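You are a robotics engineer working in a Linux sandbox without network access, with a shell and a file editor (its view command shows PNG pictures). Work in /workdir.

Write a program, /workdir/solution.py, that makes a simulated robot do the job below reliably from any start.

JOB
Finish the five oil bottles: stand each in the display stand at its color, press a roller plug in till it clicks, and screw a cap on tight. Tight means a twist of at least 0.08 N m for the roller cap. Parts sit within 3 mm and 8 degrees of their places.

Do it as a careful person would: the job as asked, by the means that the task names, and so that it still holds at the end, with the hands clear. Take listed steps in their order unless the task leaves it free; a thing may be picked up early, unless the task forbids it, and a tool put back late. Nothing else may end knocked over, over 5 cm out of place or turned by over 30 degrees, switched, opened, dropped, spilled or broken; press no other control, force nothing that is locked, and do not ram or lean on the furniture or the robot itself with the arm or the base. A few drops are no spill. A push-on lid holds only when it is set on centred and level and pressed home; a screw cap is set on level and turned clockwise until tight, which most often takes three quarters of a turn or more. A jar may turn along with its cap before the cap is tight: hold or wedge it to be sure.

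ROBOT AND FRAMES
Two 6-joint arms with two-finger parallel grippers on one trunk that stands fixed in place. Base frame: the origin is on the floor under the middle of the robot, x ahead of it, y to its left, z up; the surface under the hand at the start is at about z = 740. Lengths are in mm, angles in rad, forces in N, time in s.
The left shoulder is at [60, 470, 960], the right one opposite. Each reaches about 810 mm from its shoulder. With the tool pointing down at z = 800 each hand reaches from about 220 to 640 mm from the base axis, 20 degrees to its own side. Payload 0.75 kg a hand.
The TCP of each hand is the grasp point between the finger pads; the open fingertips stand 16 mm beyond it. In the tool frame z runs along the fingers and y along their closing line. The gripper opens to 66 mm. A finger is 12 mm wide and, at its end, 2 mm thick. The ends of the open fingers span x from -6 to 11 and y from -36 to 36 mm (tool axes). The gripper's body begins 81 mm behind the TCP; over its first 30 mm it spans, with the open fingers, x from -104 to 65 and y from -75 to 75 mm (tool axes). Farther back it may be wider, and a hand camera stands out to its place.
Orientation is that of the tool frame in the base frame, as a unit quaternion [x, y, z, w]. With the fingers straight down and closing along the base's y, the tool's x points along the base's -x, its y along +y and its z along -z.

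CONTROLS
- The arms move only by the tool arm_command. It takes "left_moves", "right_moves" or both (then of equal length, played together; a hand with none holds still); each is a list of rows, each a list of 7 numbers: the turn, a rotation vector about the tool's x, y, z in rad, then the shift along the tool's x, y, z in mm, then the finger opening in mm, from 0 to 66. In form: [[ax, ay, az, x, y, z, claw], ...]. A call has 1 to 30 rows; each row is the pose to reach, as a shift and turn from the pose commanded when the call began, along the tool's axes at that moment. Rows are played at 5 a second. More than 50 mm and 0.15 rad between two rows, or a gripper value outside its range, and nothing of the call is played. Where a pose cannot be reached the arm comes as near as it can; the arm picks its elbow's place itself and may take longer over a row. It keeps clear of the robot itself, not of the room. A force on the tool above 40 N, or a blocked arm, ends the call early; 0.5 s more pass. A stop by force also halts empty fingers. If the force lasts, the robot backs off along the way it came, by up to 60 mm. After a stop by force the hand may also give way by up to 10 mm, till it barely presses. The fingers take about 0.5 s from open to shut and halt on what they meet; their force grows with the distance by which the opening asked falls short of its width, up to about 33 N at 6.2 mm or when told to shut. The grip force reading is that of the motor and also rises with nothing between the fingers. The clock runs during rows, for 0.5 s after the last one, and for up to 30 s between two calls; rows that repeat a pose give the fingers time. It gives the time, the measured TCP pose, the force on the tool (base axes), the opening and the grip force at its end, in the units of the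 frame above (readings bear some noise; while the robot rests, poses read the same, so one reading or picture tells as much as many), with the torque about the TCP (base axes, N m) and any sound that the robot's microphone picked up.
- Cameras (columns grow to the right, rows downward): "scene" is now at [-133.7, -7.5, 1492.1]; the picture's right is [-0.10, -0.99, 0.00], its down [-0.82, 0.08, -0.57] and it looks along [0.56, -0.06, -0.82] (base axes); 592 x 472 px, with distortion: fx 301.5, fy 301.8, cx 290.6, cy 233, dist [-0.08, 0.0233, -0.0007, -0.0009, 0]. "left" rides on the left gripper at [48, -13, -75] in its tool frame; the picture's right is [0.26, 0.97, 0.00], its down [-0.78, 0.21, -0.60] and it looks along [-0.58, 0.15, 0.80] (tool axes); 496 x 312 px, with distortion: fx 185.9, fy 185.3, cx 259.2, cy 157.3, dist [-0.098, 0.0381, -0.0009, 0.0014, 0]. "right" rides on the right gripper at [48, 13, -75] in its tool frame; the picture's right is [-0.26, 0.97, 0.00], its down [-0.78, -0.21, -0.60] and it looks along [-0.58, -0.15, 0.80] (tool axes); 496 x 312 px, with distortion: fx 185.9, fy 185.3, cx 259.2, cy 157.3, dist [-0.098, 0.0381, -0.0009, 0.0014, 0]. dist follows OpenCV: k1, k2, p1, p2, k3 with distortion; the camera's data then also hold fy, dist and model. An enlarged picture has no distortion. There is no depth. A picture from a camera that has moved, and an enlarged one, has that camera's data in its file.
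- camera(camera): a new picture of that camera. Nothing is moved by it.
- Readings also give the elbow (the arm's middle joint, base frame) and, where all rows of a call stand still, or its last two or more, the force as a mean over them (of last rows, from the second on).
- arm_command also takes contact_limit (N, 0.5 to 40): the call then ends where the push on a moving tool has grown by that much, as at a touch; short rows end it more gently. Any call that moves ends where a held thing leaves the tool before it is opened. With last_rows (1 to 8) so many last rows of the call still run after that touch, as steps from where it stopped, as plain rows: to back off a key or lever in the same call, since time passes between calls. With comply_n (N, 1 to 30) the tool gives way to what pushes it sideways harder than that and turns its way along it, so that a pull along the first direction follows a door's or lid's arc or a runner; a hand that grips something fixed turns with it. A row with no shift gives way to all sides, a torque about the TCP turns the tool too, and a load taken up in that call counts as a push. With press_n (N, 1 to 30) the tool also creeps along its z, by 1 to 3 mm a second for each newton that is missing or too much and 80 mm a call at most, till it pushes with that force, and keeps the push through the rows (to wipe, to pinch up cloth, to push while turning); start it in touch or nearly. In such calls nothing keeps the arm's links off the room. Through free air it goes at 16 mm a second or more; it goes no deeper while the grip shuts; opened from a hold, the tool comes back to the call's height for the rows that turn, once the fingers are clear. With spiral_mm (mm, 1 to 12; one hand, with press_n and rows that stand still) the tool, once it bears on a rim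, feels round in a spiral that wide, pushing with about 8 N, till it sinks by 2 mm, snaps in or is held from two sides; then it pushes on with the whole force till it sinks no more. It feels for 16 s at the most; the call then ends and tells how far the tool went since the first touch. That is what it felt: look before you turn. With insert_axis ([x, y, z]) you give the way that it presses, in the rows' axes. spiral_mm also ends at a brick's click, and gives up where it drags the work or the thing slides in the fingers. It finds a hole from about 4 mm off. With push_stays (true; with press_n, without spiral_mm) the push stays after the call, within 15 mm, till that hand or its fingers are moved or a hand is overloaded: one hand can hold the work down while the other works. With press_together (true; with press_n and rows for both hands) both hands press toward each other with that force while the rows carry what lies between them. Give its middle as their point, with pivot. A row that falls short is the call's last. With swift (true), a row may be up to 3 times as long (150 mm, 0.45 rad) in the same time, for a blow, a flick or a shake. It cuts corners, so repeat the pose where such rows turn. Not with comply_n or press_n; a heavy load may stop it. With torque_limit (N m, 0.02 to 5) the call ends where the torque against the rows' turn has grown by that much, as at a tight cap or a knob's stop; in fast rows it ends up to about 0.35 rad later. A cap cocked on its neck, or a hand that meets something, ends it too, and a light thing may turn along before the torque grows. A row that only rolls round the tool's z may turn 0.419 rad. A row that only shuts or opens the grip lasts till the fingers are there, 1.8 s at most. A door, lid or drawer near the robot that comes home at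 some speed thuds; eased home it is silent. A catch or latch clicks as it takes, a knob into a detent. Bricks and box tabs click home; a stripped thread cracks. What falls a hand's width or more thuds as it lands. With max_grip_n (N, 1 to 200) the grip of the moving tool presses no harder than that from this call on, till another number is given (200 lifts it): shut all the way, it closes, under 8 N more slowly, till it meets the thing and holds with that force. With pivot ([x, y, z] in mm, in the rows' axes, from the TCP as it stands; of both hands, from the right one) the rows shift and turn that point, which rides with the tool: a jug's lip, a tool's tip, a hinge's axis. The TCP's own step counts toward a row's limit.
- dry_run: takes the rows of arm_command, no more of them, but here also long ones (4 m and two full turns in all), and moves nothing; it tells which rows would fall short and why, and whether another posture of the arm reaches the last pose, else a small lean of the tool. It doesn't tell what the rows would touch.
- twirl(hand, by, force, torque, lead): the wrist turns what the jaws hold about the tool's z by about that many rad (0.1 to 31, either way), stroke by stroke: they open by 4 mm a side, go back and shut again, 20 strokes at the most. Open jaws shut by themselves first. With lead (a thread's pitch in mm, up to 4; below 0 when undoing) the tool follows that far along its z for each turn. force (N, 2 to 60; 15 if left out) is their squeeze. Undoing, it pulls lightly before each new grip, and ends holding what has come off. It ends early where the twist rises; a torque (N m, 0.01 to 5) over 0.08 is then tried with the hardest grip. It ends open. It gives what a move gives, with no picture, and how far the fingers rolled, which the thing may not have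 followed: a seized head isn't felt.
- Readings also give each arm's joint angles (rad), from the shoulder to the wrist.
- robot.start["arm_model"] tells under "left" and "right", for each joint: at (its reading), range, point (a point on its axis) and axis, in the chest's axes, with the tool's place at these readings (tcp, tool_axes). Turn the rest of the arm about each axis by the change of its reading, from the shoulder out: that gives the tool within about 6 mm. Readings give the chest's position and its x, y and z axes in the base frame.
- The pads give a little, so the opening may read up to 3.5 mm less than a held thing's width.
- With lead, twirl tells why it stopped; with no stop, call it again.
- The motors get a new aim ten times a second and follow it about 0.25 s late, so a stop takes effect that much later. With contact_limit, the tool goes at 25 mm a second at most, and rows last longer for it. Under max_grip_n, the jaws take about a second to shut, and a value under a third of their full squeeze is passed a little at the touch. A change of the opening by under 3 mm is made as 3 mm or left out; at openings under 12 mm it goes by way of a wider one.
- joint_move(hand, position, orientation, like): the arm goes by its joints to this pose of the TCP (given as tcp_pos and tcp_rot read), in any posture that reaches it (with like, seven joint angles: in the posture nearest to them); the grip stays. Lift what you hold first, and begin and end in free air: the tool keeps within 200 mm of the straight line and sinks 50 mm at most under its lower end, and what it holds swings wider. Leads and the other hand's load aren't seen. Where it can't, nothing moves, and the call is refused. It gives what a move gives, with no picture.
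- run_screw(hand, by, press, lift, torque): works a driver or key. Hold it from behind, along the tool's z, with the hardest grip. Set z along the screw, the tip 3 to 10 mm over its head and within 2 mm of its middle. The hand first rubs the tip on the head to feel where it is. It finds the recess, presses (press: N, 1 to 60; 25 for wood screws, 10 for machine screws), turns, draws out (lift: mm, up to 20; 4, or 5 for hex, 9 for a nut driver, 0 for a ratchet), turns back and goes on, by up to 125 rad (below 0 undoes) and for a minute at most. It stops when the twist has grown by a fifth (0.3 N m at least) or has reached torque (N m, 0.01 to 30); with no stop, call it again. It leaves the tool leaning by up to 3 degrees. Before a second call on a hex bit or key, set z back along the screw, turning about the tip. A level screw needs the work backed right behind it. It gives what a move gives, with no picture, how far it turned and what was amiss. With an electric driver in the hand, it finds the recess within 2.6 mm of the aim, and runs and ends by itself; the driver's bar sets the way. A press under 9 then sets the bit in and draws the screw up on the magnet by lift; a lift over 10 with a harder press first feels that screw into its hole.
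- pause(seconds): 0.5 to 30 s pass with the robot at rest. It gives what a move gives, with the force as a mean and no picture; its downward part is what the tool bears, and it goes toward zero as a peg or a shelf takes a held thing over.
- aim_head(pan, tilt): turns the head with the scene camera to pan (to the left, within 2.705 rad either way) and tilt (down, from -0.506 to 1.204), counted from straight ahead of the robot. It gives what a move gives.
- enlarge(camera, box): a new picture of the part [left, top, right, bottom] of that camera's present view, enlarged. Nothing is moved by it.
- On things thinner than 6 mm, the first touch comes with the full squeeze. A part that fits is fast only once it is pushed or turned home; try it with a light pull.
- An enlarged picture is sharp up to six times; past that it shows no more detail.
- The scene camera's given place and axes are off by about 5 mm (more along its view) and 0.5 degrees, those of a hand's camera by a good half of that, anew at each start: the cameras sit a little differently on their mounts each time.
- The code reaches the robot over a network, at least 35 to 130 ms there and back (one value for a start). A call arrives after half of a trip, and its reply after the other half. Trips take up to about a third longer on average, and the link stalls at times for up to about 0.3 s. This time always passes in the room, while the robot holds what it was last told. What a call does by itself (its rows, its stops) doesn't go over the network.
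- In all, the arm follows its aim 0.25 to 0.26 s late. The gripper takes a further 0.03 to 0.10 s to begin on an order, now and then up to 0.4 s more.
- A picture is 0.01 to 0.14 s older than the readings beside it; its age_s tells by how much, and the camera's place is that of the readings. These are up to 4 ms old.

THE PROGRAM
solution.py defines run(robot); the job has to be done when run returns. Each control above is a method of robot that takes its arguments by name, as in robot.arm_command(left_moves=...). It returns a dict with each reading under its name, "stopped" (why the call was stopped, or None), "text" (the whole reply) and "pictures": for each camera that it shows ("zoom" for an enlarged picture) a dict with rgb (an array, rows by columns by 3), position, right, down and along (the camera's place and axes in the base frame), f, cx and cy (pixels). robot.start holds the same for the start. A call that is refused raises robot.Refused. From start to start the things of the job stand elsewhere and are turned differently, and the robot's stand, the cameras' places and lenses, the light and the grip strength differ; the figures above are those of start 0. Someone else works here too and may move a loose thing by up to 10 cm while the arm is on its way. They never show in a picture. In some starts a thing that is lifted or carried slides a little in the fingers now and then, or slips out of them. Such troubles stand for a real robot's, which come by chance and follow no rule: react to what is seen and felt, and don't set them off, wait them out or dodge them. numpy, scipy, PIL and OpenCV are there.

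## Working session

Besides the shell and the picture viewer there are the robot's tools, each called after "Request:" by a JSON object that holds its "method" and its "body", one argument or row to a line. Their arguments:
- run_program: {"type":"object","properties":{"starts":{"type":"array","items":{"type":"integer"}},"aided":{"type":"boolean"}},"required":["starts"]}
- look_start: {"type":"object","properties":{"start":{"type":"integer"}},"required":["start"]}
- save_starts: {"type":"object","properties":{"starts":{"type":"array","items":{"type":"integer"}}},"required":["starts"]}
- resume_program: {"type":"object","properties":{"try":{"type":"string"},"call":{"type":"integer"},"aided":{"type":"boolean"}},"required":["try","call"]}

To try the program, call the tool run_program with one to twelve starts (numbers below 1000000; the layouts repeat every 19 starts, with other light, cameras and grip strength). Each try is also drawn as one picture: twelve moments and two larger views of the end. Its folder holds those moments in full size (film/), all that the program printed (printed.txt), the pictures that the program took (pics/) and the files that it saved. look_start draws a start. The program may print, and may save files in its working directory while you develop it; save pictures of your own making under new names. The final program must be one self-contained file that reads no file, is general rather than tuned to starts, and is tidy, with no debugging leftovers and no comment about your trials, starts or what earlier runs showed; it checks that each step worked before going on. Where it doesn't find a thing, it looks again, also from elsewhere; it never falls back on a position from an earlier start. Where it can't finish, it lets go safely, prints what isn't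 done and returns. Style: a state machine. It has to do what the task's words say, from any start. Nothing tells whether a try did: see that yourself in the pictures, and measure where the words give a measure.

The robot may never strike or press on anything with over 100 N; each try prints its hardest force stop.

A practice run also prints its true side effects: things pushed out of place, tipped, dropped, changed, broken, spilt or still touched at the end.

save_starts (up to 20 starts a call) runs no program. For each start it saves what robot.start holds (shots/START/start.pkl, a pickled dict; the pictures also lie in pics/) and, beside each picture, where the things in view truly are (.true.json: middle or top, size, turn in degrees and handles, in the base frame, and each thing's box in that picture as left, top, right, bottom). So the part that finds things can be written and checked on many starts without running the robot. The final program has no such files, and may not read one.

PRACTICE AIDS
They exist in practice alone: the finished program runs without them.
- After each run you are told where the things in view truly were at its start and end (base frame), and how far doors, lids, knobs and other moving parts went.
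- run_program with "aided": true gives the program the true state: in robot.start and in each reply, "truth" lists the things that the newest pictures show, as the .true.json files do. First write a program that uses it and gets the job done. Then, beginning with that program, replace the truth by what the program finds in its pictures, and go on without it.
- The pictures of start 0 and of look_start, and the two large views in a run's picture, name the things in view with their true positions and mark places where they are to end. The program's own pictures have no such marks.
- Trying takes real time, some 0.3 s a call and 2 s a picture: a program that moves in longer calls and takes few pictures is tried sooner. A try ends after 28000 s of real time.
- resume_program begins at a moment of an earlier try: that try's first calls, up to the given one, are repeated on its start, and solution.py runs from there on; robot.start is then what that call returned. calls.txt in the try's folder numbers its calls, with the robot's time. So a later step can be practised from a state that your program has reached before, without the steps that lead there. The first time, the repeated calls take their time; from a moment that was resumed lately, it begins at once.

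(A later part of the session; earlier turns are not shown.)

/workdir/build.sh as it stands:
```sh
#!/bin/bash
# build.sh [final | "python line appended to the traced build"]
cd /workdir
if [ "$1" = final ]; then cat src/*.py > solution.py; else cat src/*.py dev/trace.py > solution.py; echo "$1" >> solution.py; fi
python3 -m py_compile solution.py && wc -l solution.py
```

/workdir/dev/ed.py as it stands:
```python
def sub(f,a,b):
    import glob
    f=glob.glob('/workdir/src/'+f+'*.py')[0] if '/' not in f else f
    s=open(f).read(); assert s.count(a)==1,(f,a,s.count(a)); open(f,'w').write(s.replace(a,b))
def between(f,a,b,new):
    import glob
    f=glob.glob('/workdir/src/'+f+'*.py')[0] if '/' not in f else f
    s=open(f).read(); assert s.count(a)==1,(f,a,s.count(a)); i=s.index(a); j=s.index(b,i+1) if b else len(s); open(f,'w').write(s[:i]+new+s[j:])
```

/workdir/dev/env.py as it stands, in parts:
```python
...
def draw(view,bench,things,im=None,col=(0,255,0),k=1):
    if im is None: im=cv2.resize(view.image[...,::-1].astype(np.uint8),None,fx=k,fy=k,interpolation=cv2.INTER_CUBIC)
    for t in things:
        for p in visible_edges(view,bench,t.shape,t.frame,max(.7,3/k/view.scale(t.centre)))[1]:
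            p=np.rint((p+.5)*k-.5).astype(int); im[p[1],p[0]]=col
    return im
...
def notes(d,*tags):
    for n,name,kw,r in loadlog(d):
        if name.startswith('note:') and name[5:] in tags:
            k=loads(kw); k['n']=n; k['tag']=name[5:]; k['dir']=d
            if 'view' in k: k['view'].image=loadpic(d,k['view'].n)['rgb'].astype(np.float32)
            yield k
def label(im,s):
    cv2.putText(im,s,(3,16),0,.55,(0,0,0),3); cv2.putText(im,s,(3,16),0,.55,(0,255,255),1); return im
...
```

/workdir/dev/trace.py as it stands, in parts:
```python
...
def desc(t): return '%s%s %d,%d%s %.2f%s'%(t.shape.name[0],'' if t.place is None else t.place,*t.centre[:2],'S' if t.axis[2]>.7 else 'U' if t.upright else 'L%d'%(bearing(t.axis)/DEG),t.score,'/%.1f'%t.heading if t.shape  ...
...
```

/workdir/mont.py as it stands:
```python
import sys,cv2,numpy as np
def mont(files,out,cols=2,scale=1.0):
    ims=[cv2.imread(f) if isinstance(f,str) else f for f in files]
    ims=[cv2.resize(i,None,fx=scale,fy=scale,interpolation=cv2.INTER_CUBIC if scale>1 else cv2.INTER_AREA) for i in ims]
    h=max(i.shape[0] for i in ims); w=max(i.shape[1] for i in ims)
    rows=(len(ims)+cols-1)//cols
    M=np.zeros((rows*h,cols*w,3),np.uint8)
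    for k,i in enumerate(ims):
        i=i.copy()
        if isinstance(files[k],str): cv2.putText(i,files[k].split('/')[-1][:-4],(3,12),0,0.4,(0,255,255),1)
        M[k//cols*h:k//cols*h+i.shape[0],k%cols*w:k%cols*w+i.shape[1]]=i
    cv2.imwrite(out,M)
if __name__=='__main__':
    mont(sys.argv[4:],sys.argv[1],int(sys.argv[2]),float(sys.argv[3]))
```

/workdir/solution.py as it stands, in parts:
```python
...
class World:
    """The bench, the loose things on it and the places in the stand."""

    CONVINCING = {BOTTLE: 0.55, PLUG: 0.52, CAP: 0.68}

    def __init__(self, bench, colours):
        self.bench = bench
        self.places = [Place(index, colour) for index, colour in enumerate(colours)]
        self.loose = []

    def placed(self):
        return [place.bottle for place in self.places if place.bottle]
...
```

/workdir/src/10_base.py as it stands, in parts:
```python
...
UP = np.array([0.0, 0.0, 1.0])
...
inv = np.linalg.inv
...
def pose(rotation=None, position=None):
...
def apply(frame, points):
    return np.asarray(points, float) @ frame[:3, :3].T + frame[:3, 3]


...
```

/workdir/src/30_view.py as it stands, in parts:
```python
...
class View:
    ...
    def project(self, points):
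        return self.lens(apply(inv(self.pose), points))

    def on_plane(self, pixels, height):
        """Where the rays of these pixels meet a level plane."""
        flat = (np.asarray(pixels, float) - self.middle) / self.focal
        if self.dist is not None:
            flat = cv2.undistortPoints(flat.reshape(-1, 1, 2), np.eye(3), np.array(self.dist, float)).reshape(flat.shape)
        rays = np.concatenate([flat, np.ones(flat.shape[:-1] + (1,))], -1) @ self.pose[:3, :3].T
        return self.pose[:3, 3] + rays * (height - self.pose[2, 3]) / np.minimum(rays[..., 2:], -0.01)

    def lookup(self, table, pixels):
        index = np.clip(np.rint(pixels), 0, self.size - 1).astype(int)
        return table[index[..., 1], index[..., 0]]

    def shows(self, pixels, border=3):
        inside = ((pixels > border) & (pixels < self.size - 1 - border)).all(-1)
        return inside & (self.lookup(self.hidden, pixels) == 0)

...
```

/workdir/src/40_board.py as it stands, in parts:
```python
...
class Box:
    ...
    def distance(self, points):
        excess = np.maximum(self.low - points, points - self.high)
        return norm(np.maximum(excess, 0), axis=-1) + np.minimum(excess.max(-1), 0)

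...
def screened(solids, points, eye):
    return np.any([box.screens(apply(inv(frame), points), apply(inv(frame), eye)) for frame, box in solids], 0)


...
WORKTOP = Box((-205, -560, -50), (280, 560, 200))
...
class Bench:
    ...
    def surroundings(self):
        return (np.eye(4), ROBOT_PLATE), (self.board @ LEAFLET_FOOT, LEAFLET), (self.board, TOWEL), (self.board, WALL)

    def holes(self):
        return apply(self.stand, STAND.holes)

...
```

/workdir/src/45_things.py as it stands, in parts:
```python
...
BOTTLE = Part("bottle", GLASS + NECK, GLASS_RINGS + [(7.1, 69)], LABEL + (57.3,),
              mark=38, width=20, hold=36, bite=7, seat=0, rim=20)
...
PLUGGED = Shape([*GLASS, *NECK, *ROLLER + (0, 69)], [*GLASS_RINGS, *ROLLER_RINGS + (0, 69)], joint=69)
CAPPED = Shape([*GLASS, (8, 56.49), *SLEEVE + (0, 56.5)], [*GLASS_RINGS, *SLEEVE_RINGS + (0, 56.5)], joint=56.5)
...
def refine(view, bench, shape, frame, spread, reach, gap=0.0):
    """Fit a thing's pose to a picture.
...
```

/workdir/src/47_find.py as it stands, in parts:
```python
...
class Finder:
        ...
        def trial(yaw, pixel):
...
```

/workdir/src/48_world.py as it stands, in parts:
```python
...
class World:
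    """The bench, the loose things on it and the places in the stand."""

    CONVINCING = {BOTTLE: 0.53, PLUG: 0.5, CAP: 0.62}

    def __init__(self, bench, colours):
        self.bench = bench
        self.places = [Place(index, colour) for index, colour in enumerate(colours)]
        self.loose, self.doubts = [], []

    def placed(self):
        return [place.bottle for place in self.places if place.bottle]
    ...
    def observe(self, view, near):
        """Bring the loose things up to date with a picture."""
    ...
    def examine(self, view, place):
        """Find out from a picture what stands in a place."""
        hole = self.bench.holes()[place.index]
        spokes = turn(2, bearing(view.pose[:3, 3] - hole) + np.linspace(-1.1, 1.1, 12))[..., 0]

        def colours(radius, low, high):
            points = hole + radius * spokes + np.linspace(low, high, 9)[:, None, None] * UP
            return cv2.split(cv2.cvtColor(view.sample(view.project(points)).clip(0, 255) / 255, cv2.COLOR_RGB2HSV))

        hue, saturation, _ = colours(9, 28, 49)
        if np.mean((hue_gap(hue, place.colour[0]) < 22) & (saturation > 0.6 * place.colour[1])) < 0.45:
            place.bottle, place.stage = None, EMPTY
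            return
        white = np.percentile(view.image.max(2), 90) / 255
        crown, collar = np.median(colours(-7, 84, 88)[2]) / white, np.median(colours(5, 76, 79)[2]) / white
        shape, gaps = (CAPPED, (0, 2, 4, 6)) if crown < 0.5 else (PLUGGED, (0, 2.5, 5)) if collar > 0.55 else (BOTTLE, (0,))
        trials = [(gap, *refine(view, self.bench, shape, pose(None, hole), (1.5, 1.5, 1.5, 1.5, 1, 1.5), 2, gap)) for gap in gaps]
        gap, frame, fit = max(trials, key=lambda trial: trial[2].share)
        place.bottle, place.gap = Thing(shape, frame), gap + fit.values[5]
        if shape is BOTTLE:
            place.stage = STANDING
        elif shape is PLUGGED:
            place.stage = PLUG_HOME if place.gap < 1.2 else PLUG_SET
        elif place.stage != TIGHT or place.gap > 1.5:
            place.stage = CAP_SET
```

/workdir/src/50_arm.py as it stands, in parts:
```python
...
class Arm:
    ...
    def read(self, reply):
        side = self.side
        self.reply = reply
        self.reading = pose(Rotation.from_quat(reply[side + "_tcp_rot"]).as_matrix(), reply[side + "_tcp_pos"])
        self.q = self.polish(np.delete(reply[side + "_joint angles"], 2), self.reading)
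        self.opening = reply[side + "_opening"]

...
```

```bash
cd /workdir && cat src/45_things.py src/47_find.py; cat dev/t_obs.py dev/env.py dev/trace.py
```

```text
# ------------------------------------------------------ bottles, plugs, caps

class Shape:
    """A solid of revolution about z, which starts at its lower end."""

    def __init__(self, profile, rings, cuts=(), joint=np.inf):
        self.joint = joint
        self.radii, self.heights = np.array(profile, float).T
        self.rings = np.array(rings, float)
        self.radius, self.length = self.radii.max(), self.heights[-1]
        levels = np.unique(np.r_[self.heights, cuts, np.arange(0, self.length, 4)])
        spokes = turn(2, np.arange(20) * np.pi / 10)[:, None, :, 0]
        self.skin = (spokes * self.girth(levels)[:, None] + levels[:, None] * UP).reshape(-1, 3)
        self.pieces = [(self.skin[:, 2] >= low) & (self.skin[:, 2] <= high)
                       for low, high in zip((0, *cuts), (*cuts, self.length))]

    def girth(self, heights):
        return np.interp(heights, self.heights, self.radii, 0, 0)

    def outline(self, eye, step):
        """Points and tangents of the edges that show from an eye."""
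        heights = np.arange(step / 2, self.length, step)
        radii, slope = self.girth(heights), (self.girth(heights + 0.01) - self.girth(heights)) / 0.01
        cosine = (radii + slope * (eye[2] - heights)) / max(norm(eye[:2]), 1e-6)
        graze = np.arctan2(eye[1], eye[0]) + np.arccos(np.clip(cosine, -1, 1)) * [[1], [-1]]
        spokes = turn(2, graze)[..., 0]
        sides = np.c_[spokes * radii[:, None] + heights[:, None] * UP, spokes * slope[:, None] + UP]
        rows = [sides[:, (abs(cosine) < 1) & (abs(slope) < 2)].reshape(-1, 6)]
        for radius, height in self.rings:
            spokes = turn(2, np.arange(0, 2 * np.pi, step / radius))
            rows.append(np.c_[spokes[..., 0] * radius + height * UP, spokes[..., 1]])
        rows = np.concatenate(rows)
        sight = rows[:, :3] + unit(eye - rows[:, :3]) * np.geomspace(0.6, self.length, 14)[:, None, None]
        covered = (norm(sight[..., :2], axis=2) < self.girth(sight[..., 2]) - 0.06).any(0)
        return rows[~covered, :3], unit(rows[~covered, 3:])


class Part(Shape):
    """A shape that is handled.

    mark: height of its most telling spot; width: where it is gripped; hold: the lowest height that the
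    fingers may cover; bite: how far they reach past the axis; seat and rim: heights over the floor of the
    stand's hole at which it comes to rest, and which it must clear on its way there.
    """

    def __init__(self, name, profile, rings, cuts, mark, width, hold, bite, seat, rim):
        super().__init__(profile, rings, cuts)
        self.name, self.mark, self.width = name, mark, width
        self.hold, self.bite, self.seat, self.rim = hold, bite, seat, rim


LABEL = (24.0, 52.2)
GLASS, GLASS_RINGS = [(9.3, 0), (10, 1), (10, 54)], [(9.6, 0.1), (10, LABEL[0]), (10, LABEL[1])]
NECK = [(7.4, 57.3), (7.5, 65), (7.2, 66), (7.2, 68.99)]
ROLLER = np.array([(7.45, 0), (7.45, 1.5), (6.95, 1.51), (6.95, 10.5), (5.3, 12.4), (4.6, 12.41), (3.4, 14.2), (1.8, 15.2), (0.3, 15.6)])
ROLLER_RINGS = ROLLER[[0, 1, 3, 4]]
SLEEVE, SLEEVE_RINGS = np.array([(10.6, 0), (10.6, 31), (9.8, 32)]), np.array([(10.6, 0), (10.3, 31.7)])
BOTTLE = Part("bottle", GLASS + NECK, GLASS_RINGS + [(7.1, 69)], LABEL + (57.3,),
              mark=38, width=20, hold=36, bite=7, seat=0, rim=20)
PLUG = Part("plug", [(4.6, 0), (5.25, 0.8), (5.25, 7.69), *ROLLER + (0, 7.7)], [(4.8, 0.1), *ROLLER_RINGS + (0, 7.7)], (7.69, 9.21),
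            mark=12, width=14, hold=10.3, bite=4, seat=65.5, rim=69)
CAP = Part("cap", SLEEVE, SLEEVE_RINGS, (), mark=16, width=21.2, hold=17, bite=7, seat=62, rim=84.6)
PARTS = (BOTTLE, PLUG, CAP)
PLUGGED = Shape([*GLASS, *NECK, *ROLLER + (0, 69)], [*GLASS_RINGS, *ROLLER_RINGS + (0, 69)], joint=69)
CAPPED = Shape([*GLASS, (8, 56.49), *SLEEVE + (0, 56.5)], [*GLASS_RINGS, *SLEEVE_RINGS + (0, 56.5)], joint=56.5)


class Thing:
    """A bottle, plug or cap and what is known of it."""

    def __init__(self, shape, frame):
        self.shape, self.frame = shape, frame
        self.score = 0.0
        self.place = None       # of a bottle: the index of its colour
        self.heading = 0.0      # of a cap: how surely its axis points to the closed end

    @property
    def axis(self):
        return self.frame[:3, 2]

    @property
    def centre(self):
        return self.at(self.shape.length / 2)

    @property
    def upright(self):
        return abs(self.axis[2]) > 0.7

    def at(self, height):
        return self.frame[:3, 3] + np.multiply.outer(height, self.axis)

    def distance(self, points):
        local = apply(inv(self.frame), points)
        half = self.shape.length / 2
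        excess = np.stack([norm(local[..., :2], axis=-1) - self.shape.radius, abs(local[..., 2] - half) - half], -1)
        return norm(np.maximum(excess, 0), axis=-1) + np.minimum(excess.max(-1), 0)


def lying(shape, centre, yaw):
    """The frame of a thing on its side; its x points down."""
    rotation = turn(2, yaw) @ turn(1, np.pi / 2)
    return pose(rotation, centre - rotation[:, 2] * shape.length / 2)


def visible_edges(view, bench, shape, frame, step):
    """The edge points of a thing that show: in its own frame, as pixels, their normals, and their share."""
    eye = view.pose[:3, 3]
    points, tangents = shape.outline(apply(inv(frame), eye), step)
    relative = inv(view.pose) @ frame
    pixels, normals = view.trace(apply(relative, points), tangents @ relative[:3, :3].T)
    keep = view.shows(pixels) & ~bench.screens(apply(frame, points), eye)
    return points[keep], pixels[keep], normals[keep], keep.mean()


def refine(view, bench, shape, frame, spread, reach, gap=0.0):
    """Fit a thing's pose to a picture.

    spread is that of two turns (in degrees) and three shifts in its own frame, and of the gap at its joint.
    """
    middle = pose(None, UP * shape.length / 2)

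    def moved(x):
        return frame @ middle @ to_pose(np.insert(x, 2, 0)) @ inv(middle)

    def outline(x):
        points, _, normals, _ = visible_edges(view, bench, shape, moved(x), shape.radius / 10)
        rise = (points[:, 2:] >= shape.joint) * UP
        return normals, lambda values: view.project(apply(moved(values), points + (gap + values[5]) * rise))

    scale = view.scale(frame[:3, 3])
    reaches = np.geomspace(max(reach * scale, 3), max(0.6 * scale, 2), 5)
    fit = view.match(outline, np.diag(np.multiply(spread, [DEG, DEG, 1, 1, 1, 1]) ** 2), reaches, faint=6)
    return moved(fit.values), fit


def hue_gap(a, b):
    return abs((np.subtract(a, b) + 180) % 360 - 180)


def patch_colours(view, bench):
    """Hue and saturation of the stand's five colour patches."""
    spots = PATCHES[:, None] + grid([-0.5, 0, 0.5], np.linspace(-0.7, 0.7, 7), [0]) * PATCH_HALF
    colours = np.median(view.sample(view.project(apply(bench.stand, spots))), axis=1)
    return cv2.cvtColor(colours[None] / 255, cv2.COLOR_RGB2HSV)[0, :, :2]


class Finder:
    """Finds bottles, plugs and caps in one picture by matching their silhouettes to maps of their colours."""

    def __init__(self, view, bench, near):
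        self.view, self.bench, self.scale = view, bench, view.scale(near)
        smooth = cv2.GaussianBlur(view.image, (0, 0), max(0.4 * self.scale, 0.6))
        self.hue, self.saturation, self.value = cv2.split(cv2.cvtColor(smooth / 255, cv2.COLOR_RGB2HSV))
        _, green, blue = cv2.split(smooth)
        size = int(40 * self.scale) | 1
        around = cv2.blur(cv2.morphologyEx(green, cv2.MORPH_CLOSE, np.ones((size, size))), (size, size))
        self.light = green / np.maximum(around, 0.6 * np.percentile(green, 90) + 1)
        self.blueness = (blue - green) / (blue + green + 1)
        ground = view.on_plane(np.dstack(np.meshgrid(*(np.linspace(0, side, 120) for side in view.size))), TABLE_TOP)
        covered = screened(bench.surroundings(), ground, view.pose[:3, 3]).astype(np.uint8)
        self.unseen = view.hidden | cv2.resize(cv2.dilate(covered, np.ones((3, 3))), view.size)
        self.patches = np.zeros_like(view.hidden)
        for patch in PATCHES:
            fill(self.patches, view.project(apply(bench.stand, Box(patch - PATCH_HALF * 1.15, patch + PATCH_HALF * 1.15).corners())), 1)
        self.lines = self.sharp_edges()

    def sharp_edges(self):
        """For eight directions, a map of where an edge runs that is too sharp for a shadow."""
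        logs, blur = np.log(self.view.image + 30), max(0.3 * self.scale, 0.7)
        fine, coarse = (np.stack(np.gradient(cv2.GaussianBlur(logs, (0, 0), size), axis=(1, 0)), -1)
                        for size in (blur, 3.5 * blur))
        strength = ramp(norm(fine, axis=(2, 3)) - 1.15 * norm(coarse, axis=(2, 3)), 0.002 / blur, 0.012 / blur)
        direction = unit(doubled(fine).sum(2))
        disc = cv2.getStructuringElement(cv2.MORPH_ELLIPSE, (int(max(1.2 * self.scale, 2)) | 1,) * 2)
        return np.dstack([cv2.GaussianBlur(cv2.dilate(strength * ramp(direction @ wanted, 0.55, 0.85), disc), (0, 0), blur)
                          for wanted in turn(2, np.arange(8) * np.pi / 4)[:, :2, 0]])

    def outlined(self, shape, frame, shifts):
        """The share of a thing's outline that lies on edges, for each shift in the picture."""
        _, pixels, normals, share = visible_edges(self.view, self.bench, shape, frame, shape.radius / 4)
        if share < 0.3:
            return np.zeros(shifts.shape[:-1])
        bins = np.rint(np.arctan2(normals[:, 1], normals[:, 0]) * 8 / np.pi).astype(int) % 8
        index = np.clip(np.rint(pixels + shifts[..., None, :]), 0, self.view.size - 1).astype(int)
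        return self.lines[index[..., 1], index[..., 0], bins].mean(-1) * min(1, 0.4 + 0.75 * share)

    def paint(self, shape, colour):
        """Maps of where a thing's first and second colour show."""
        dark = ramp(self.light, 0.58, 0.36)
        if shape is CAP:
            return np.dstack([dark * ramp(self.saturation * ramp(self.value, 0.05, 0.2), 0.6, 0.45)] * 2)
        if shape is PLUG:
            floor = np.percentile(self.blueness[self.light > 0.5], 30)
            return np.dstack([np.maximum(self.blueness - floor, 0) * ramp(self.light, 0.35, 0.55)
                              * ramp(self.blueness, 0.09, 0.06) * (1 - self.patches)] * 2)
        woody = ramp(hue_gap(colour[0], 40), 50, 25)
        tint = (ramp(hue_gap(self.hue, colour[0]) * (1 + woody), 40, 24) * ramp(self.value, 0.12, 0.2) * ramp(self.light, 0.08, 0.16)
                * ramp(self.saturation - 0.35 * woody, 0.2, 0.3) * (1 - self.patches))
        return np.dstack([tint, dark * (1 - tint * ramp(self.light, 0.15, 0.25))])

    def seeds(self, shape, paint):
        """Pixels at which a blob of the paint has about the thing's size, the clearest first."""
        size = 0.55 * shape.radius * self.scale
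        blob = cv2.GaussianBlur(paint, (0, 0), size) - cv2.GaussianBlur(paint, (0, 0), 2.5 * size)
        peaks = (blob == cv2.dilate(blob, np.ones((int(4 * size) | 1,) * 2))) & (blob > (0.006 if shape is PLUG else 0.12))
        pixels = np.argwhere(peaks)[np.argsort(-blob[peaks]), ::-1].astype(float)
        points = self.view.on_plane(pixels, self.bench.board[2, 3] + shape.radius)
        on_table = WORKTOP.distance(apply(inv(self.bench.board), points)) < 0
        return pixels[on_table & (self.view.lookup(self.unseen, pixels) == 0)]

    def resting(self, shape, pixel, yaw):
        """The frame in which a thing rests with its mark on this pixel; yaw None stands it up."""
        rise = shape.mark if yaw is None else shape.width / 2
        view, bench = self.view, self.bench
        point = view.on_plane(pixel, bench.floor(view.on_plane(pixel, bench.board[2, 3] + rise)) + rise)
        for frame, block in bench.blocks():
            sunk, above = (view.on_plane(pixel, frame[2, 3] + z + rise) for z in (block.holes[0, 2], block.top))
            if yaw is None and shape is not CAP and norm((apply(frame, block.holes) - sunk)[:, :2], axis=1).min() < 5:
                point = sunk
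            elif block.distance(apply(inv(frame), above) - (rise + 3) * UP) < -2 > \
                    block.distance(apply(inv(frame), point) - (rise - 3) * UP) - shape.radius / 2:
                point = above
        rotation = np.eye(3) if yaw is None else turn(2, yaw) @ turn(1, np.pi / 2)
        return pose(rotation, point - shape.mark * rotation[:, 2])

    def precarious(self, thing):
        """Whether a thing would be perched on a block, or a plug balanced on its stem."""
        foot = thing.at(0) if thing.upright else thing.centre - UP * thing.shape.width / 2
        rise = foot[2] - self.bench.floor(foot)
        return rise > 10 or (thing.shape is PLUG and thing.upright and rise < 2)

    def hulls(self, shape, frame):
        """The picture's polygons for the convex pieces of a thing."""
        points = apply(frame, shape.skin)
        pixels, shown = self.view.project(points), ~self.bench.screens(points, self.view.pose[:3, 3])
        return [pixels[piece & shown] for piece in shape.pieces]

    def fit(self, shape, seed, paint):
        """The resting pose whose silhouette best covers the paint about a seed."""
        cell = self.view.scale(self.resting(shape, seed, 0.0)[:3, 3]) * shape.radius / 10
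        half, slack = int(8 * shape.length / shape.radius) + 4, 12
        steps = np.arange(-half - slack, half + slack + 1) * cell
        window = seed + np.dstack(np.meshgrid(steps, steps))
        valid = (self.view.shows(window, 0) & (self.view.lookup(self.unseen, window) == 0)).astype(np.float32)
        seen = self.view.sample(window, paint)
        if shape is PLUG:
            away = norm(window - seed, axis=2) / cell
            low, high = np.percentile(seen[away > 20], 70), np.percentile(seen[away < 8], 70)
            seen = ramp((seen - low) / max(high - low, 0.015), 0.2, 0.75)
        seen = np.clip(seen, 0, 1) * valid[..., None]

        def tally(image, template):
            return cv2.matchTemplate(image, template.astype(np.float32), cv2.TM_CCORR)

        def trial(yaw, pixel):
            zones = np.zeros((2 * half + 1,) * 2, np.uint8)
            frame = self.resting(shape, pixel, yaw)
            pieces = list(enumerate(self.hulls(shape, frame)))
            for k, hull in pieces[::1 if frame[:3, 2] @ (self.view.pose[:3, 3] - frame[:3, 3]) > shape.mark else -1]:
                fill(zones, (hull - pixel) / cell + half, 1 if k == 1 else 2)
            body = (zones > 0).astype(np.uint8)
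            covered = tally(seen, np.dstack([zones == 1, zones == 2]))
            spilt = tally(seen.max(2), cv2.dilate(body, np.ones((7, 7))) - body)
            overlap = covered / (np.maximum(tally(valid, body), 0.8 * body.sum()) + spilt + 10)
            scores = 0.4 * overlap + 0.6 * self.outlined(shape, frame, window[half:-half, half:-half] - pixel)
            if self.precarious(Thing(shape, frame)):
                scores -= 0.08
            return scores.max(), seed + (np.array(cv2.minMaxLoc(scores)[3]) - slack) * cell, yaw

        def best(trials, count):
            return sorted(trials, key=lambda result: -result[0])[:count]

        rough = best([trial(yaw, seed) for yaw in np.arange(0, 180 if shape is CAP else 360, 15) * DEG], 3)
        trials = [trial(yaw + change, pixel) for _, pixel, yaw in rough for change in np.arange(-5, 6, 5) * DEG]
        score, pixel, yaw = best(trials + [trial(None, trial(None, seed)[1])], 1)[0]
        thing = Thing(shape, self.resting(shape, pixel, yaw))
        thing.score = score
        return thing

    def find(self, shape, colour, known):
        """Candidates where the paint suggests a thing, and where one is known to be."""
        paint = self.paint(shape, colour)
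        seeds = list(self.seeds(shape, paint[..., 0])[:3 if shape is BOTTLE else 8])
        seeds += [self.view.project(thing.at(shape.mark)) for thing in known if self.exposed(thing) > 0.5]
        return [self.fit(shape, seed, paint) for seed in seeds]

    def exposed(self, thing):
        """The share of a thing that would show in the part of the picture not yet explained."""
        points = apply(thing.frame, thing.shape.skin)
        pixels = self.view.project(points)
        screens = self.bench.screens(points, self.view.pose[:3, 3])
        return np.mean(self.view.shows(pixels) * (self.view.lookup(self.unseen, pixels) == 0) * (1 - 0.5 * screens))

    def explain(self, thing):
        """Take a thing's pixels out of the search for others."""
        for hull in self.hulls(thing.shape, thing.frame):
            fill(self.unseen, hull, 1)


def cap_heading(view, bench, cap):
    """Evidence that a cap's axis points to its closed end: the open end shows a rim round a darker hollow."""
    eye = view.pose[:3, 3]
    slant = unit(eye - cap.centre) @ cap.axis
    radii = np.r_[np.linspace(1, 7.8, 8), 9.7]
    spokes = turn(2, np.arange(24) * np.pi / 12)[..., 0]
    face = apply(cap.frame, radii[:, None, None] * spokes + (slant > 0) * CAP.length * UP)
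    shown = view.shows(view.project(face)) & ~bench.screens(face, eye)
    if abs(slant) < 0.3 or shown.mean() < 0.8:
        return 0.0
    shade = np.log(view.sample(view.project(face)).mean(2).clip(0) + 8)
    inside, rim = shade[:-1][shown[:-1]], shade[-1][shown[-1]]
    hollow = np.ptp(np.percentile(inside, [10, 90])) + np.median(rim) - np.median(inside)
    return slant * np.clip((0.65 - hollow) / 0.3, -1, 1)
exec(open('/workdir/dev/env.py').read())
S={}
for d in sys.argv[1:]:
  TR=truths(d)
  for k in notes(d,'examine'):
    w=k['world']; p=w.places[k['index']]; w.examine(k['view'],p); print(k['n'],p.stage,'%.1f'%p.gap,end='; ')
  print()
  for k in notes(d,'observe'):
    w,v=k['world'],k['view']; tr=TR[v.n]; w.loose=[]; w.doubts=[]
    w.CONVINCING={p:c-.06 for p,c in World.CONVINCING.items()}
    w.observe(v,k['near'])
    for t in w.loose:
        ok=any(x.shape is t.shape and norm(x.centre-t.centre)<9 for x in tr)
        S.setdefault((t.shape.name,ok),[]).append((round(t.score,2),v.n,round(v.scale(t.centre),1)))
for (n,ok),L in sorted(S.items()):
    L.sort(reverse=not ok); print(n,ok,len(L),'median %.2f'%L[len(L)//2][0],*['%.2f@%d/%.1f'%x for x in L[:8]])
import glob,sys,os
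sys.path.insert(0,'/workdir'); sys.path.insert(0,'/workdir/dev')
from lib0 import loadlog,loadpic,picmap
from mont import mont
import pickle,json
for f in sorted(glob.glob('/workdir/src/*.py')): exec(compile(open(f).read(),f,'exec'))
np.set_printoptions(precision=2,suppress=True,linewidth=220)
def Tof(r,h): return pose(Rotation.from_quat(r[h+'_tcp_rot']).as_matrix(),r[h+'_tcp_pos'])
def series(d,h='right'):
    lg=loadlog(d); st=lg[0][3]; kin=Kinematics(st['arm_model'][h],st['chest position']); c=Tof(st,h); out=[]
    class A: pass
    a=A(); a.kin=kin
    for n,name,kw,r in lg:
        if 'refused' in r: continue
        if name=='joint_move' and kw['hand']==h: c=pose(Rotation.from_quat(kw['orientation']).as_matrix(),kw['position'])
        elif name=='arm_command' and h+'_moves' in kw: c=c@to_pose(np.array(kw[h+'_moves'][-1]))
        else: continue
        q=Arm.polish(a,np.delete(r[h+'_joint angles'],2),Tof(r,h))
        if r['stopped']: c=Tof(r,h)
        out.append(dict(n=n,name=name,kw=kw,r=r,c=c,q=q,a=kin.nearest(c,q),T=Tof(r,h)))
    return kin,out
def draw(view,bench,things,im=None,col=(0,255,0),k=1):
    if im is None: im=cv2.resize(view.image[...,::-1].astype(np.uint8),None,fx=k,fy=k,interpolation=cv2.INTER_CUBIC)
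    for t in things:
        for p in visible_edges(view,bench,t.shape,t.frame,max(.7,3/k/view.scale(t.centre)))[1]:
            p=np.rint((p+.5)*k-.5).astype(int); im[p[1],p[0]]=col
    return im
def truething(t):
    sh=[s for s in PARTS if t['name'].endswith(s.name)]
    if not sh: return None
    sh=sh[0]; c=np.array(t['centre'],float)
    o=Thing(sh,lying(sh,c,(t['yaw']+(90 if sh is BOTTLE else -90))*DEG) if t['tilt']>45 else pose(None,c-UP*sh.length/2)); o.name=t['name']; return o
def survey_data(d):
    lg=loadlog(d); T={}
    for n,name,kw,r in lg:
        for t in r.get('truth',[]): T[(t['name'],tuple(np.round(np.array(t['centre'])/8)))]=t
    c=[t['centre'] for t in T.values() if 'board' in t['name']][0]
    things=[x for x in map(truething,T.values()) if x]
    zs=[View(loadpic(d,n)) for n,name,kw,r in lg if name=='enlarge']
    full=[View(loadpic(d,n)) for n,name,kw,r in lg if name=='camera' and kw['camera']=='scene'][0]
    return Bench(planar(c[0],c[1],0,749)),things,full,zs
exec(open('/workdir/dev/trace.py').read().replace("open('out.txt','w')","sys.stdout"))
def notes(d,*tags):
    for n,name,kw,r in loadlog(d):
        if name.startswith('note:') and name[5:] in tags:
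            k=loads(kw); k['n']=n; k['tag']=name[5:]; k['dir']=d
            if 'view' in k: k['view'].image=loadpic(d,k['view'].n)['rgb'].astype(np.float32)
            yield k
def label(im,s):
    cv2.putText(im,s,(3,16),0,.55,(0,0,0),3); cv2.putText(im,s,(3,16),0,.55,(0,255,255),1); return im
def truths(d):
    lg=loadlog(d); off=[k['off'] for k in notes(d,'state') if k['off'] is not None][0]
    out={}
    for n,name,kw,r in lg:
        if r.get('pictures'):
            out[n]=[t for t in map(truething,r.get('truth',[])) if t]
            for t in out[n]: t.frame=inv(off)@t.frame
    return out
import pickle, time, traceback, io, base64, zlib
np.set_printoptions(precision=1,suppress=True,linewidth=220,floatmode='fixed')
OUT=open('out.txt','w')
RB=[None]
def P(*a): print('%4d'%RB[0].n,*a,file=OUT,flush=True)
_SH={'BOTTLE':BOTTLE,'PLUG':PLUG,'CAP':CAP,'PLUGGED':PLUGGED,'CAPPED':CAPPED}
def shname(s): return [k for k,v in _SH.items() if v is s][0]
class Pk(pickle.Pickler):
    def persistent_id(self,o):
        if isinstance(o,Shape): return shname(o)
        if isinstance(o,type) and globals().get(o.__name__) is o and o is not Rotation: return o.__name__
        if o is RB[0]: return 'ROBOT'
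class Up(pickle.Unpickler):
    def persistent_load(self,k): return RB[0] if k=='ROBOT' else globals()[k]
def dumps(o):
    f=io.BytesIO(); Pk(f).dump(o); return zlib.compress(f.getvalue())
def loads(b): return Up(io.BytesIO(zlib.decompress(b))).load()
View.__getstate__=lambda s:{k:v for k,v in vars(s).items() if k!='image'}
class Logged:
    def __init__(self, robot):
        self._r=robot; self.start=robot.start; self.Refused=robot.Refused; self.n=0; self.truth=[]; self.t=0; self.board=None
        self._f=open('log.pkl','wb'); self._put('start',{},robot.start)
    def _put(self,name,kw,r):
        d={k:v for k,v in r.items() if k!='pictures'}
        d['pictures']={c:{k:v for k,v in p.items() if k!='rgb'} for c,p in r.get('pictures',{}).items()}
        pickle.dump((self.n,name,kw,d),self._f); self._f.flush()
    def note(self,tag,**kw):
        pickle.dump((self.n,'note:'+tag,dumps(kw),{}),self._f); self._f.flush()
    def __getattr__(self,name):
        def call(**kw):
            self.n+=1
            try: r=getattr(self._r,name)(**kw)
            except self.Refused as e:
                self._put(name,kw,{'refused':str(e)}); raise
            if r.get('pictures'): self.truth=r.get('truth',[])
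            for t in r.get('truth',[])+self.start.get('truth',[]):
                if self.board is None and ('stand' in t['name'] or 'board' in t['name']): self.board=planar(t['centre'][0]-45*('stand' in t['name']),t['centre'][1],0,749)
            if self.board is not None and J[0] and J[0].bench and OFF[0] is None: OFF[0]=self.board@inv(J[0].bench.board)
            self.t=r.get('time_s',self.t)
            if name=='arm_command':
                x=' | '.join(l for l in r['text'].split('\n') if not l.startswith(('left_','right_','chest','head','time_s','truth','left joints','right joints')))
                if x.strip(): P('      !',x[:260])
            self._put(name,kw,r); return r
        return call
def err(shape,frame,gap=0):
    part={PLUGGED:BOTTLE,CAPPED:BOTTLE}.get(shape,shape); c=Thing(part,frame).centre
    ts=[t for t in RB[0].truth if t['name'].endswith(part.name)]
    if not ts or not J[0].bench or OFF[0] is None: return ''
    c=apply(OFF[0],c); t=min(ts,key=lambda t:norm(c-t['centre']))
    return 'err %s tilt %d/%.0f'%(c-t['centre'],t['tilt'],np.arccos(np.clip(frame[2,2],-1,1))/DEG)
J=[None]; OFF=[None]
def wrapm(cls,name,after,before=None):
    f=getattr(cls,name)
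    def g(*a,**k):
        if before: before(*a,**k)
        r=f(*a,**k); after(r,*a,**k); return r
    g.__name__=name; setattr(cls,name,g)
wrapm(View,'__init__',lambda r,s,p:setattr(s,'n',RB[0].n if RB[0] else 0))
def desc(t): return '%s%s %d,%d%s %.2f%s'%(t.shape.name[0],'' if t.place is None else t.place,*t.centre[:2],'S' if t.axis[2]>.7 else 'U' if t.upright else 'L%d'%(bearing(t.axis)/DEG),t.score,'/%.1f'%t.heading if t.shape is CAP else '')
def _ob(w,v,near,*a): RB[0].note('observe',world=w,view=v,near=near); w._was={t:desc(t) for t in w.loose}
def _oa(r,w,v,near,*a):
    was=w._was; del w._was
    P('   obs',*[('=' if t in was else '+')+desc(t)+';' for t in w.loose if was.get(t)!=desc(t)],*['-'+d+';' for t,d in was.items() if t not in w.loose])
def install():
    global refine
    wrapm(World,'observe',_oa,_ob)
    wrapm(World,'examine',lambda r,w,v,p:P('   examine',p.index,'stage',p.stage,'gap %.1f'%p.gap,stack(w,p)),lambda w,v,p:RB[0].note('examine',world=w,view=v,index=p.index))
    _refine=refine
    def refine(view,bench,shape,frame,spread,reach,*a,**k):
        import sys
        F,fit=_refine(view,bench,shape,frame,spread,reach,*a,**k); who=sys._getframe(1).f_code.co_name
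        if who=='measure': who=sys._getframe(2).f_code.co_name
        if who in('grasp','check_load','seat'):
            RB[0].note(who,view=view,bench=bench,shape=shape,frame=frame,result=F,spread=spread,reach=reach)
            P('   fit',who,'share %.2f/%d'%(fit.share,fit.matches),fit.values[:2]/DEG,fit.values[2:5],err(shape,F))
        return F,fit
    wrapm(Arm,'locate',lambda r,a,b:None if r else P('   no locate'),lambda a,b:RB[0].note('locate',arm=a,bench=b) if len(a.cal.sightings)<8 else None)
    wrapm(Arm,'press',lambda r,a,*f:P('   press',r,'sank %s'%((a.tool-a._t0)[:3,3]),'steps',RB[0].n-a._n0-1),lambda a,*f:vars(a).update(_t0=a.tool,_n0=RB[0].n))
    wrapm(Arm,'line',lambda r,a,F,sp,*c:P('      line',(a.tool-F)[:3,3]) if sp<26 else None)
    wrapm(Arm,'lead',lambda r,a,q,h:vars(a).update(_lead=(q,np.clip(h,-1,1),r)))
    def lagnote(r,a,aims,*c,**k):
        if len(aims) and aims[-1] is a._lead[2]: RB[0].note('lag',side=a.side,goal=a._lead[0],heading=a._lead[1],aim=aims[-1],q=a.q,q0=a._q0,w=a.kin.weight(a.q),rows=len(aims),load=bool(a.load))
    wrapm(Arm,'play',lagnote,lambda a,*c,**k:vars(a).update(_q0=a.q))
    for name in [k for k in STATES if hasattr(Job,k)]:
        def mk(name,f):
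            def g(j):
                RB[0].note('state',name=name,job=j,off=OFF[0]) if name not in('choose',) else None
                x=''
                if name in('approach','grasp'):
                    m=j.move; x='%s -> %s %s cost %.1f lean %.0f skew %.0f open %.0f'%(desc(m.thing),'shelf '+desc(m.shelf) if m.shelf else m.place.index,m.take.arm.side,m.cost,np.arccos(-m.take.frame[:3,2]@m.thing.axis)/DEG,np.arcsin(np.clip(m.take.frame[:3,1]@m.thing.axis,-1,1))/DEG,m.take.opening)
                if name=='carry': x='opening %.1f'%j.arm.opening
                if name!='choose': P(name.upper(),'t%d'%RB[0].t,x)
                if STOP and STOP(j,name): return None
                try: r=f(j)
                except (Trouble,RB[0].Refused) as e: P('TROUBLE',e); raise
                if name=='prepare':
                    P('   board',j.bench.board[:3,3],[p.colour[0].round() for p in j.world.places])
                if name=='calibrate': [P('   cal',len(a.cal.sightings),a.cal.values[:6]/DEG,a.cal.values[9:15]) for a in j.arms]
                if name in('screw','tighten'): P('   by',j.arm.side,'lean %.0f cost %.1f open %.0f'%(np.arccos(-j.way.frame[2,2])/DEG,j.way.cost,j.way.opening))
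                return r
            g.__name__=name; return g
        setattr(Job,name,mk(name,getattr(Job,name)))
def stack(w,p):
    if OFF[0] is None: return ''
    h=apply(OFF[0],w.bench.holes()[p.index]); ts={t['name'].split()[-1]:t for t in RB[0].truth if norm(h[:2]-t['centre'][:2])<15 or 'stand' in t['name']}
    return ' '.join('%s %s t%d'%(k,(np.array(t['centre'])-(0 if k=='stand' else h*[1,1,0])),t['tilt']) for k,t in ts.items())+(' rel %d'%((ts['cap']['yaw']-ts['bottle']['yaw']+180)%360-180) if 'cap' in ts and 'bottle' in ts else '')
STATES='prepare calibrate survey search choose approach grasp carry put_down insert check press_home screw tighten review recover finish'.split()
STOP=None; RESUME=None
def run(robot):
    RB[0]=robot=Logged(robot); install(); t0=time.process_time()
    try:
        if RESUME:
            d=loads(base64.b64decode(RESUME)); j=J[0]=d['job']; OFF[0]=d['off']
            j.prepare=getattr(j,d['name']); st=j.prepare
            def first():
                del j.prepare; return st
            j.prepare=first; j.run()
        else:
            J[0]=Job(robot); J[0].run()
    except Exception: P(traceback.format_exc()); raise
    P('END',[p.stage for p in J[0].world.places],'t%d cpu %d'%(robot.t,time.process_time()-t0))
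```

```bash
cd /workdir && cat dev/ed.py && grep -n "WORKTOP\|ROBOT_PLATE\|^WALL\|^TOWEL\|^LEAFLET" src/40_board.py && cat > dev/t_ex.py <<'EOF'
exec(open('/workdir/dev/env.py').read())
ims=[]
for d in sys.argv[1:]:
  for k in notes(d,'examine'):
    w,v=k['world'],k['view']; p=w.places[k['index']]; w.examine(v,p)
    im=draw(v,w.bench,[p.bottle] if p.bottle else [])
    c=v.project(w.bench.holes()[p.index]+52*UP).astype(int)
    x0=int(np.clip(c[0]-80,0,im.shape[1]-160))
    ims.append(label(np.ascontiguousarray(im[:,x0:x0+160]),'%d s%d %.1f'%(k['n'],p.stage,p.gap)))
print(ims[0].shape,len(ims))
ims=[cv2.resize(i,(160,312)) for i in ims]
while len(ims)%8: ims.append(ims[0]*0)
cv2.imwrite('pics/ex.png',np.vstack([np.hstack(ims[i:i+8]) for i in range(0,len(ims),8)]))
EOF
python3 dev/t_ex.py runs/030_start1 runs/030_start38
```

```text
def sub(f,a,b):
    import glob
    f=glob.glob('/workdir/src/'+f+'*.py')[0] if '/' not in f else f
    s=open(f).read(); assert s.count(a)==1,(f,a,s.count(a)); open(f,'w').write(s.replace(a,b))
def between(f,a,b,new):
    import glob
    f=glob.glob('/workdir/src/'+f+'*.py')[0] if '/' not in f else f
    s=open(f).read(); assert s.count(a)==1,(f,a,s.count(a)); i=s.index(a); j=s.index(b,i+1) if b else len(s); open(f,'w').write(s[:i]+new+s[j:])
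63:WORKTOP = Box((-205, -560, -50), (280, 560, 200))
64:LEAFLET, LEAFLET_FOOT = Box((0, -232, 0), (30, 232, 320)), pose(turn(1, 25 * DEG), [205, 0, -9])
65:TOWEL = Box((215, -620, -9), (480, -320, 45))
66:WALL = Box((-900, -900, -750), (900, -635, 1500))
67:ROBOT_PLATE = Box((-240, -600, 700), (182, 600, 835))
102:        return (np.eye(4), ROBOT_PLATE), (self.board @ LEAFLET_FOOT, LEAFLET), (self.board, TOWEL), (self.board, WALL)
(312, 160, 3) 14
```

View /workdir/pics/ex.png

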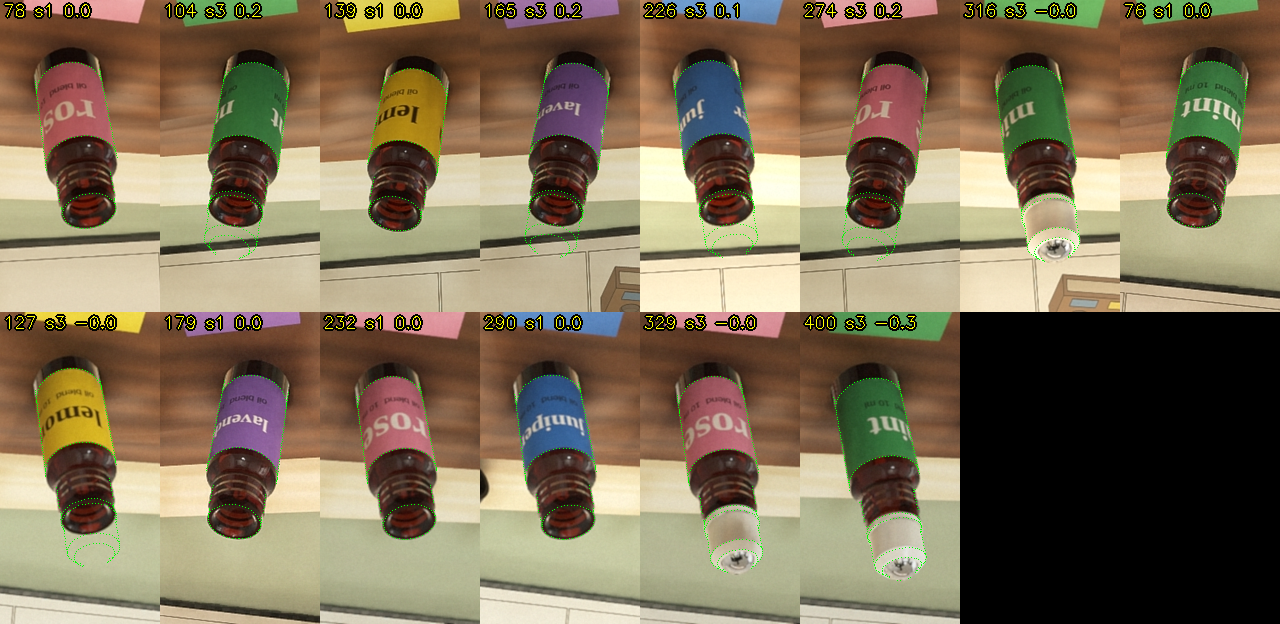

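```bash
cd /workdir && cat > /tmp/e.py <<'EOF'
exec(open('/workdir/dev/ed.py').read())
between('48',"        crown, collar =","        place.bottle, place.gap =","""        mouth, crown = np.median(colours(-2.5, 68.5, 70)[2]) / white, np.median(colours(-7, 78, 87)[2]) / white
        guesses = [(PLUGGED, gap) for gap in (0, 2.5, 5)] if mouth > 0.5 else [(BOTTLE, 0)]
        guesses += [(CAPPED, gap) for gap in (0, 2, 4, 6) if crown < 0.5]
        shape, gap, frame, fit = max(((shape, gap, *refine(view, self.bench, shape, pose(None, hole), (1.5, 1.5, 1.5, 1.5, 1, 1.5), 2, gap))
                                      for shape, gap in guesses), key=lambda trial: trial[3].share + 0.15 * (trial[0] is CAPPED))
""")
sub('48',"BOTTLE: 0.53,","BOTTLE: 0.55,")
EOF
python3 /tmp/e.py; python3 dev/t_obs.py runs/030_start1 runs/030_start38
cat > dev/t_show.py <<'EOF'
exec(open('/workdir/dev/env.py').read())
# t_show.py dir n n n : observe notes redrawn
d=sys.argv[1]; N=list(map(int,sys.argv[2:])); ims=[]
for k in notes(d,'observe'):
    if k['view'].n in N:
        w,v=k['world'],k['view']; w.observe(v,k['near'])
        im=draw(v,w.bench,w.loose)
        for t in w.loose:
            p=v.project(t.centre)
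            if v.shows(p[None])[0]: cv2.putText(im,desc(t),tuple(int(x) for x in p-[40,0]),0,.4,(255,0,0),1)
        ims.append(label(cv2.resize(im,(496,int(496*im.shape[0]/im.shape[1]))),str(v.n)))
H=max(i.shape[0] for i in ims); ims=[np.pad(i,((0,H-i.shape[0]),(0,0),(0,0))) for i in ims]
c=min(3,len(ims))
while len(ims)%c: ims.append(ims[0]*0)
cv2.imwrite('pics/show.png',np.vstack([np.hstack(ims[i:i+c]) for i in range(0,len(ims),c)]))
EOF
python3 dev/t_show.py runs/030_start1 107 168 230
```

```text
78 1 0.0; 104 1 0.0; 139 1 0.0; 165 1 0.0; 226 1 0.0; 274 1 0.0; 316 3 -0.0; 
76 1 0.0; 127 1 0.0; 179 1 0.0; 232 1 0.0; 290 1 0.0; 329 3 -0.0; 400 3 -0.3; 
bottle False 2 median 0.50 0.53@49/1.5 0.50@49/1.6
bottle True 55 median 0.79 0.53@183/1.9 0.61@83/2.5 0.63@47/1.8 0.64@115/2.5 0.67@132/2.0 0.67@201/1.7 0.70@44/1.7 0.72@41/1.6
cap False 7 median 0.60 0.70@168/1.5 0.69@230/1.5 0.68@107/1.4 0.60@143/1.2 0.58@52/1.3 0.57@231/0.7 0.56@202/1.0
cap True 62 median 0.86 0.58@244/1.0 0.67@244/1.4 0.69@47/1.5 0.69@341/1.8 0.69@394/1.8 0.70@48/1.5 0.70@239/1.5 0.71@43/1.5
plug False 6 median 0.45 0.53@143/1.1 0.47@183/1.6 0.47@143/1.1 0.45@52/1.2 0.44@244/1.2 0.44@231/1.0
plug True 65 median 0.62 0.48@342/0.9 0.49@97/1.3 0.49@321/0.8 0.50@321/0.7 0.53@44/1.5 0.54@46/1.8 0.54@235/1.5 0.54@239/1.7
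```

View /workdir/pics/show.png

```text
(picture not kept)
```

```bash
cd /workdir && cat > /tmp/e.py <<'EOF'
exec(open('/workdir/dev/ed.py').read())
sub('47',"""        covered = screened(bench.surroundings(), ground, view.pose[:3, 3]).astype(np.uint8)
        self.unseen = view.hidden | cv2.resize(cv2.dilate(covered, np.ones((3, 3))), view.size)
""","""        covered = screened(bench.surroundings(), ground, view.pose[:3, 3]) | (WORKTOP.distance(apply(inv(bench.board), ground)) > 0)
        self.unseen = view.hidden | cv2.resize(cv2.dilate(covered.astype(np.uint8), np.ones((3, 3))), view.size)
""")
sub('47',"""        points = self.view.on_plane(pixels, self.bench.board[2, 3] + shape.radius)
        on_table = WORKTOP.distance(apply(inv(self.bench.board), points)) < 0
        return pixels[on_table & (self.view.lookup(self.unseen, pixels) == 0)]
""","""        return pixels[self.view.lookup(self.unseen, pixels) == 0]
""")
EOF
python3 /tmp/e.py; python3 dev/t_obs.py runs/030_start1 runs/030_start38 | tail -6; ./build.sh "STOP=lambda j,name: RB[0].n>1500"
```

```text
bottle False 2 median 0.50 0.53@49/1.5 0.50@49/1.6
bottle True 53 median 0.79 0.53@183/1.9 0.61@83/2.5 0.63@47/1.8 0.64@115/2.5 0.67@132/2.0 0.67@201/1.7 0.70@44/1.7 0.72@41/1.6
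cap False 4 median 0.58 0.73@79/2.1 0.61@115/1.3 0.58@52/1.3 0.56@202/1.0
cap True 62 median 0.86 0.58@244/1.0 0.67@244/1.4 0.69@47/1.5 0.69@341/1.8 0.69@394/1.8 0.70@48/1.5 0.70@239/1.5 0.71@43/1.5
plug False 3 median 0.44 0.45@52/1.2 0.44@244/1.2 0.44@231/1.0
plug True 65 median 0.62 0.48@342/0.9 0.49@97/1.3 0.49@321/0.8 0.50@321/0.7 0.53@44/1.5 0.54@46/1.8 0.54@235/1.5 0.54@239/1.7
1838 solution.py
```

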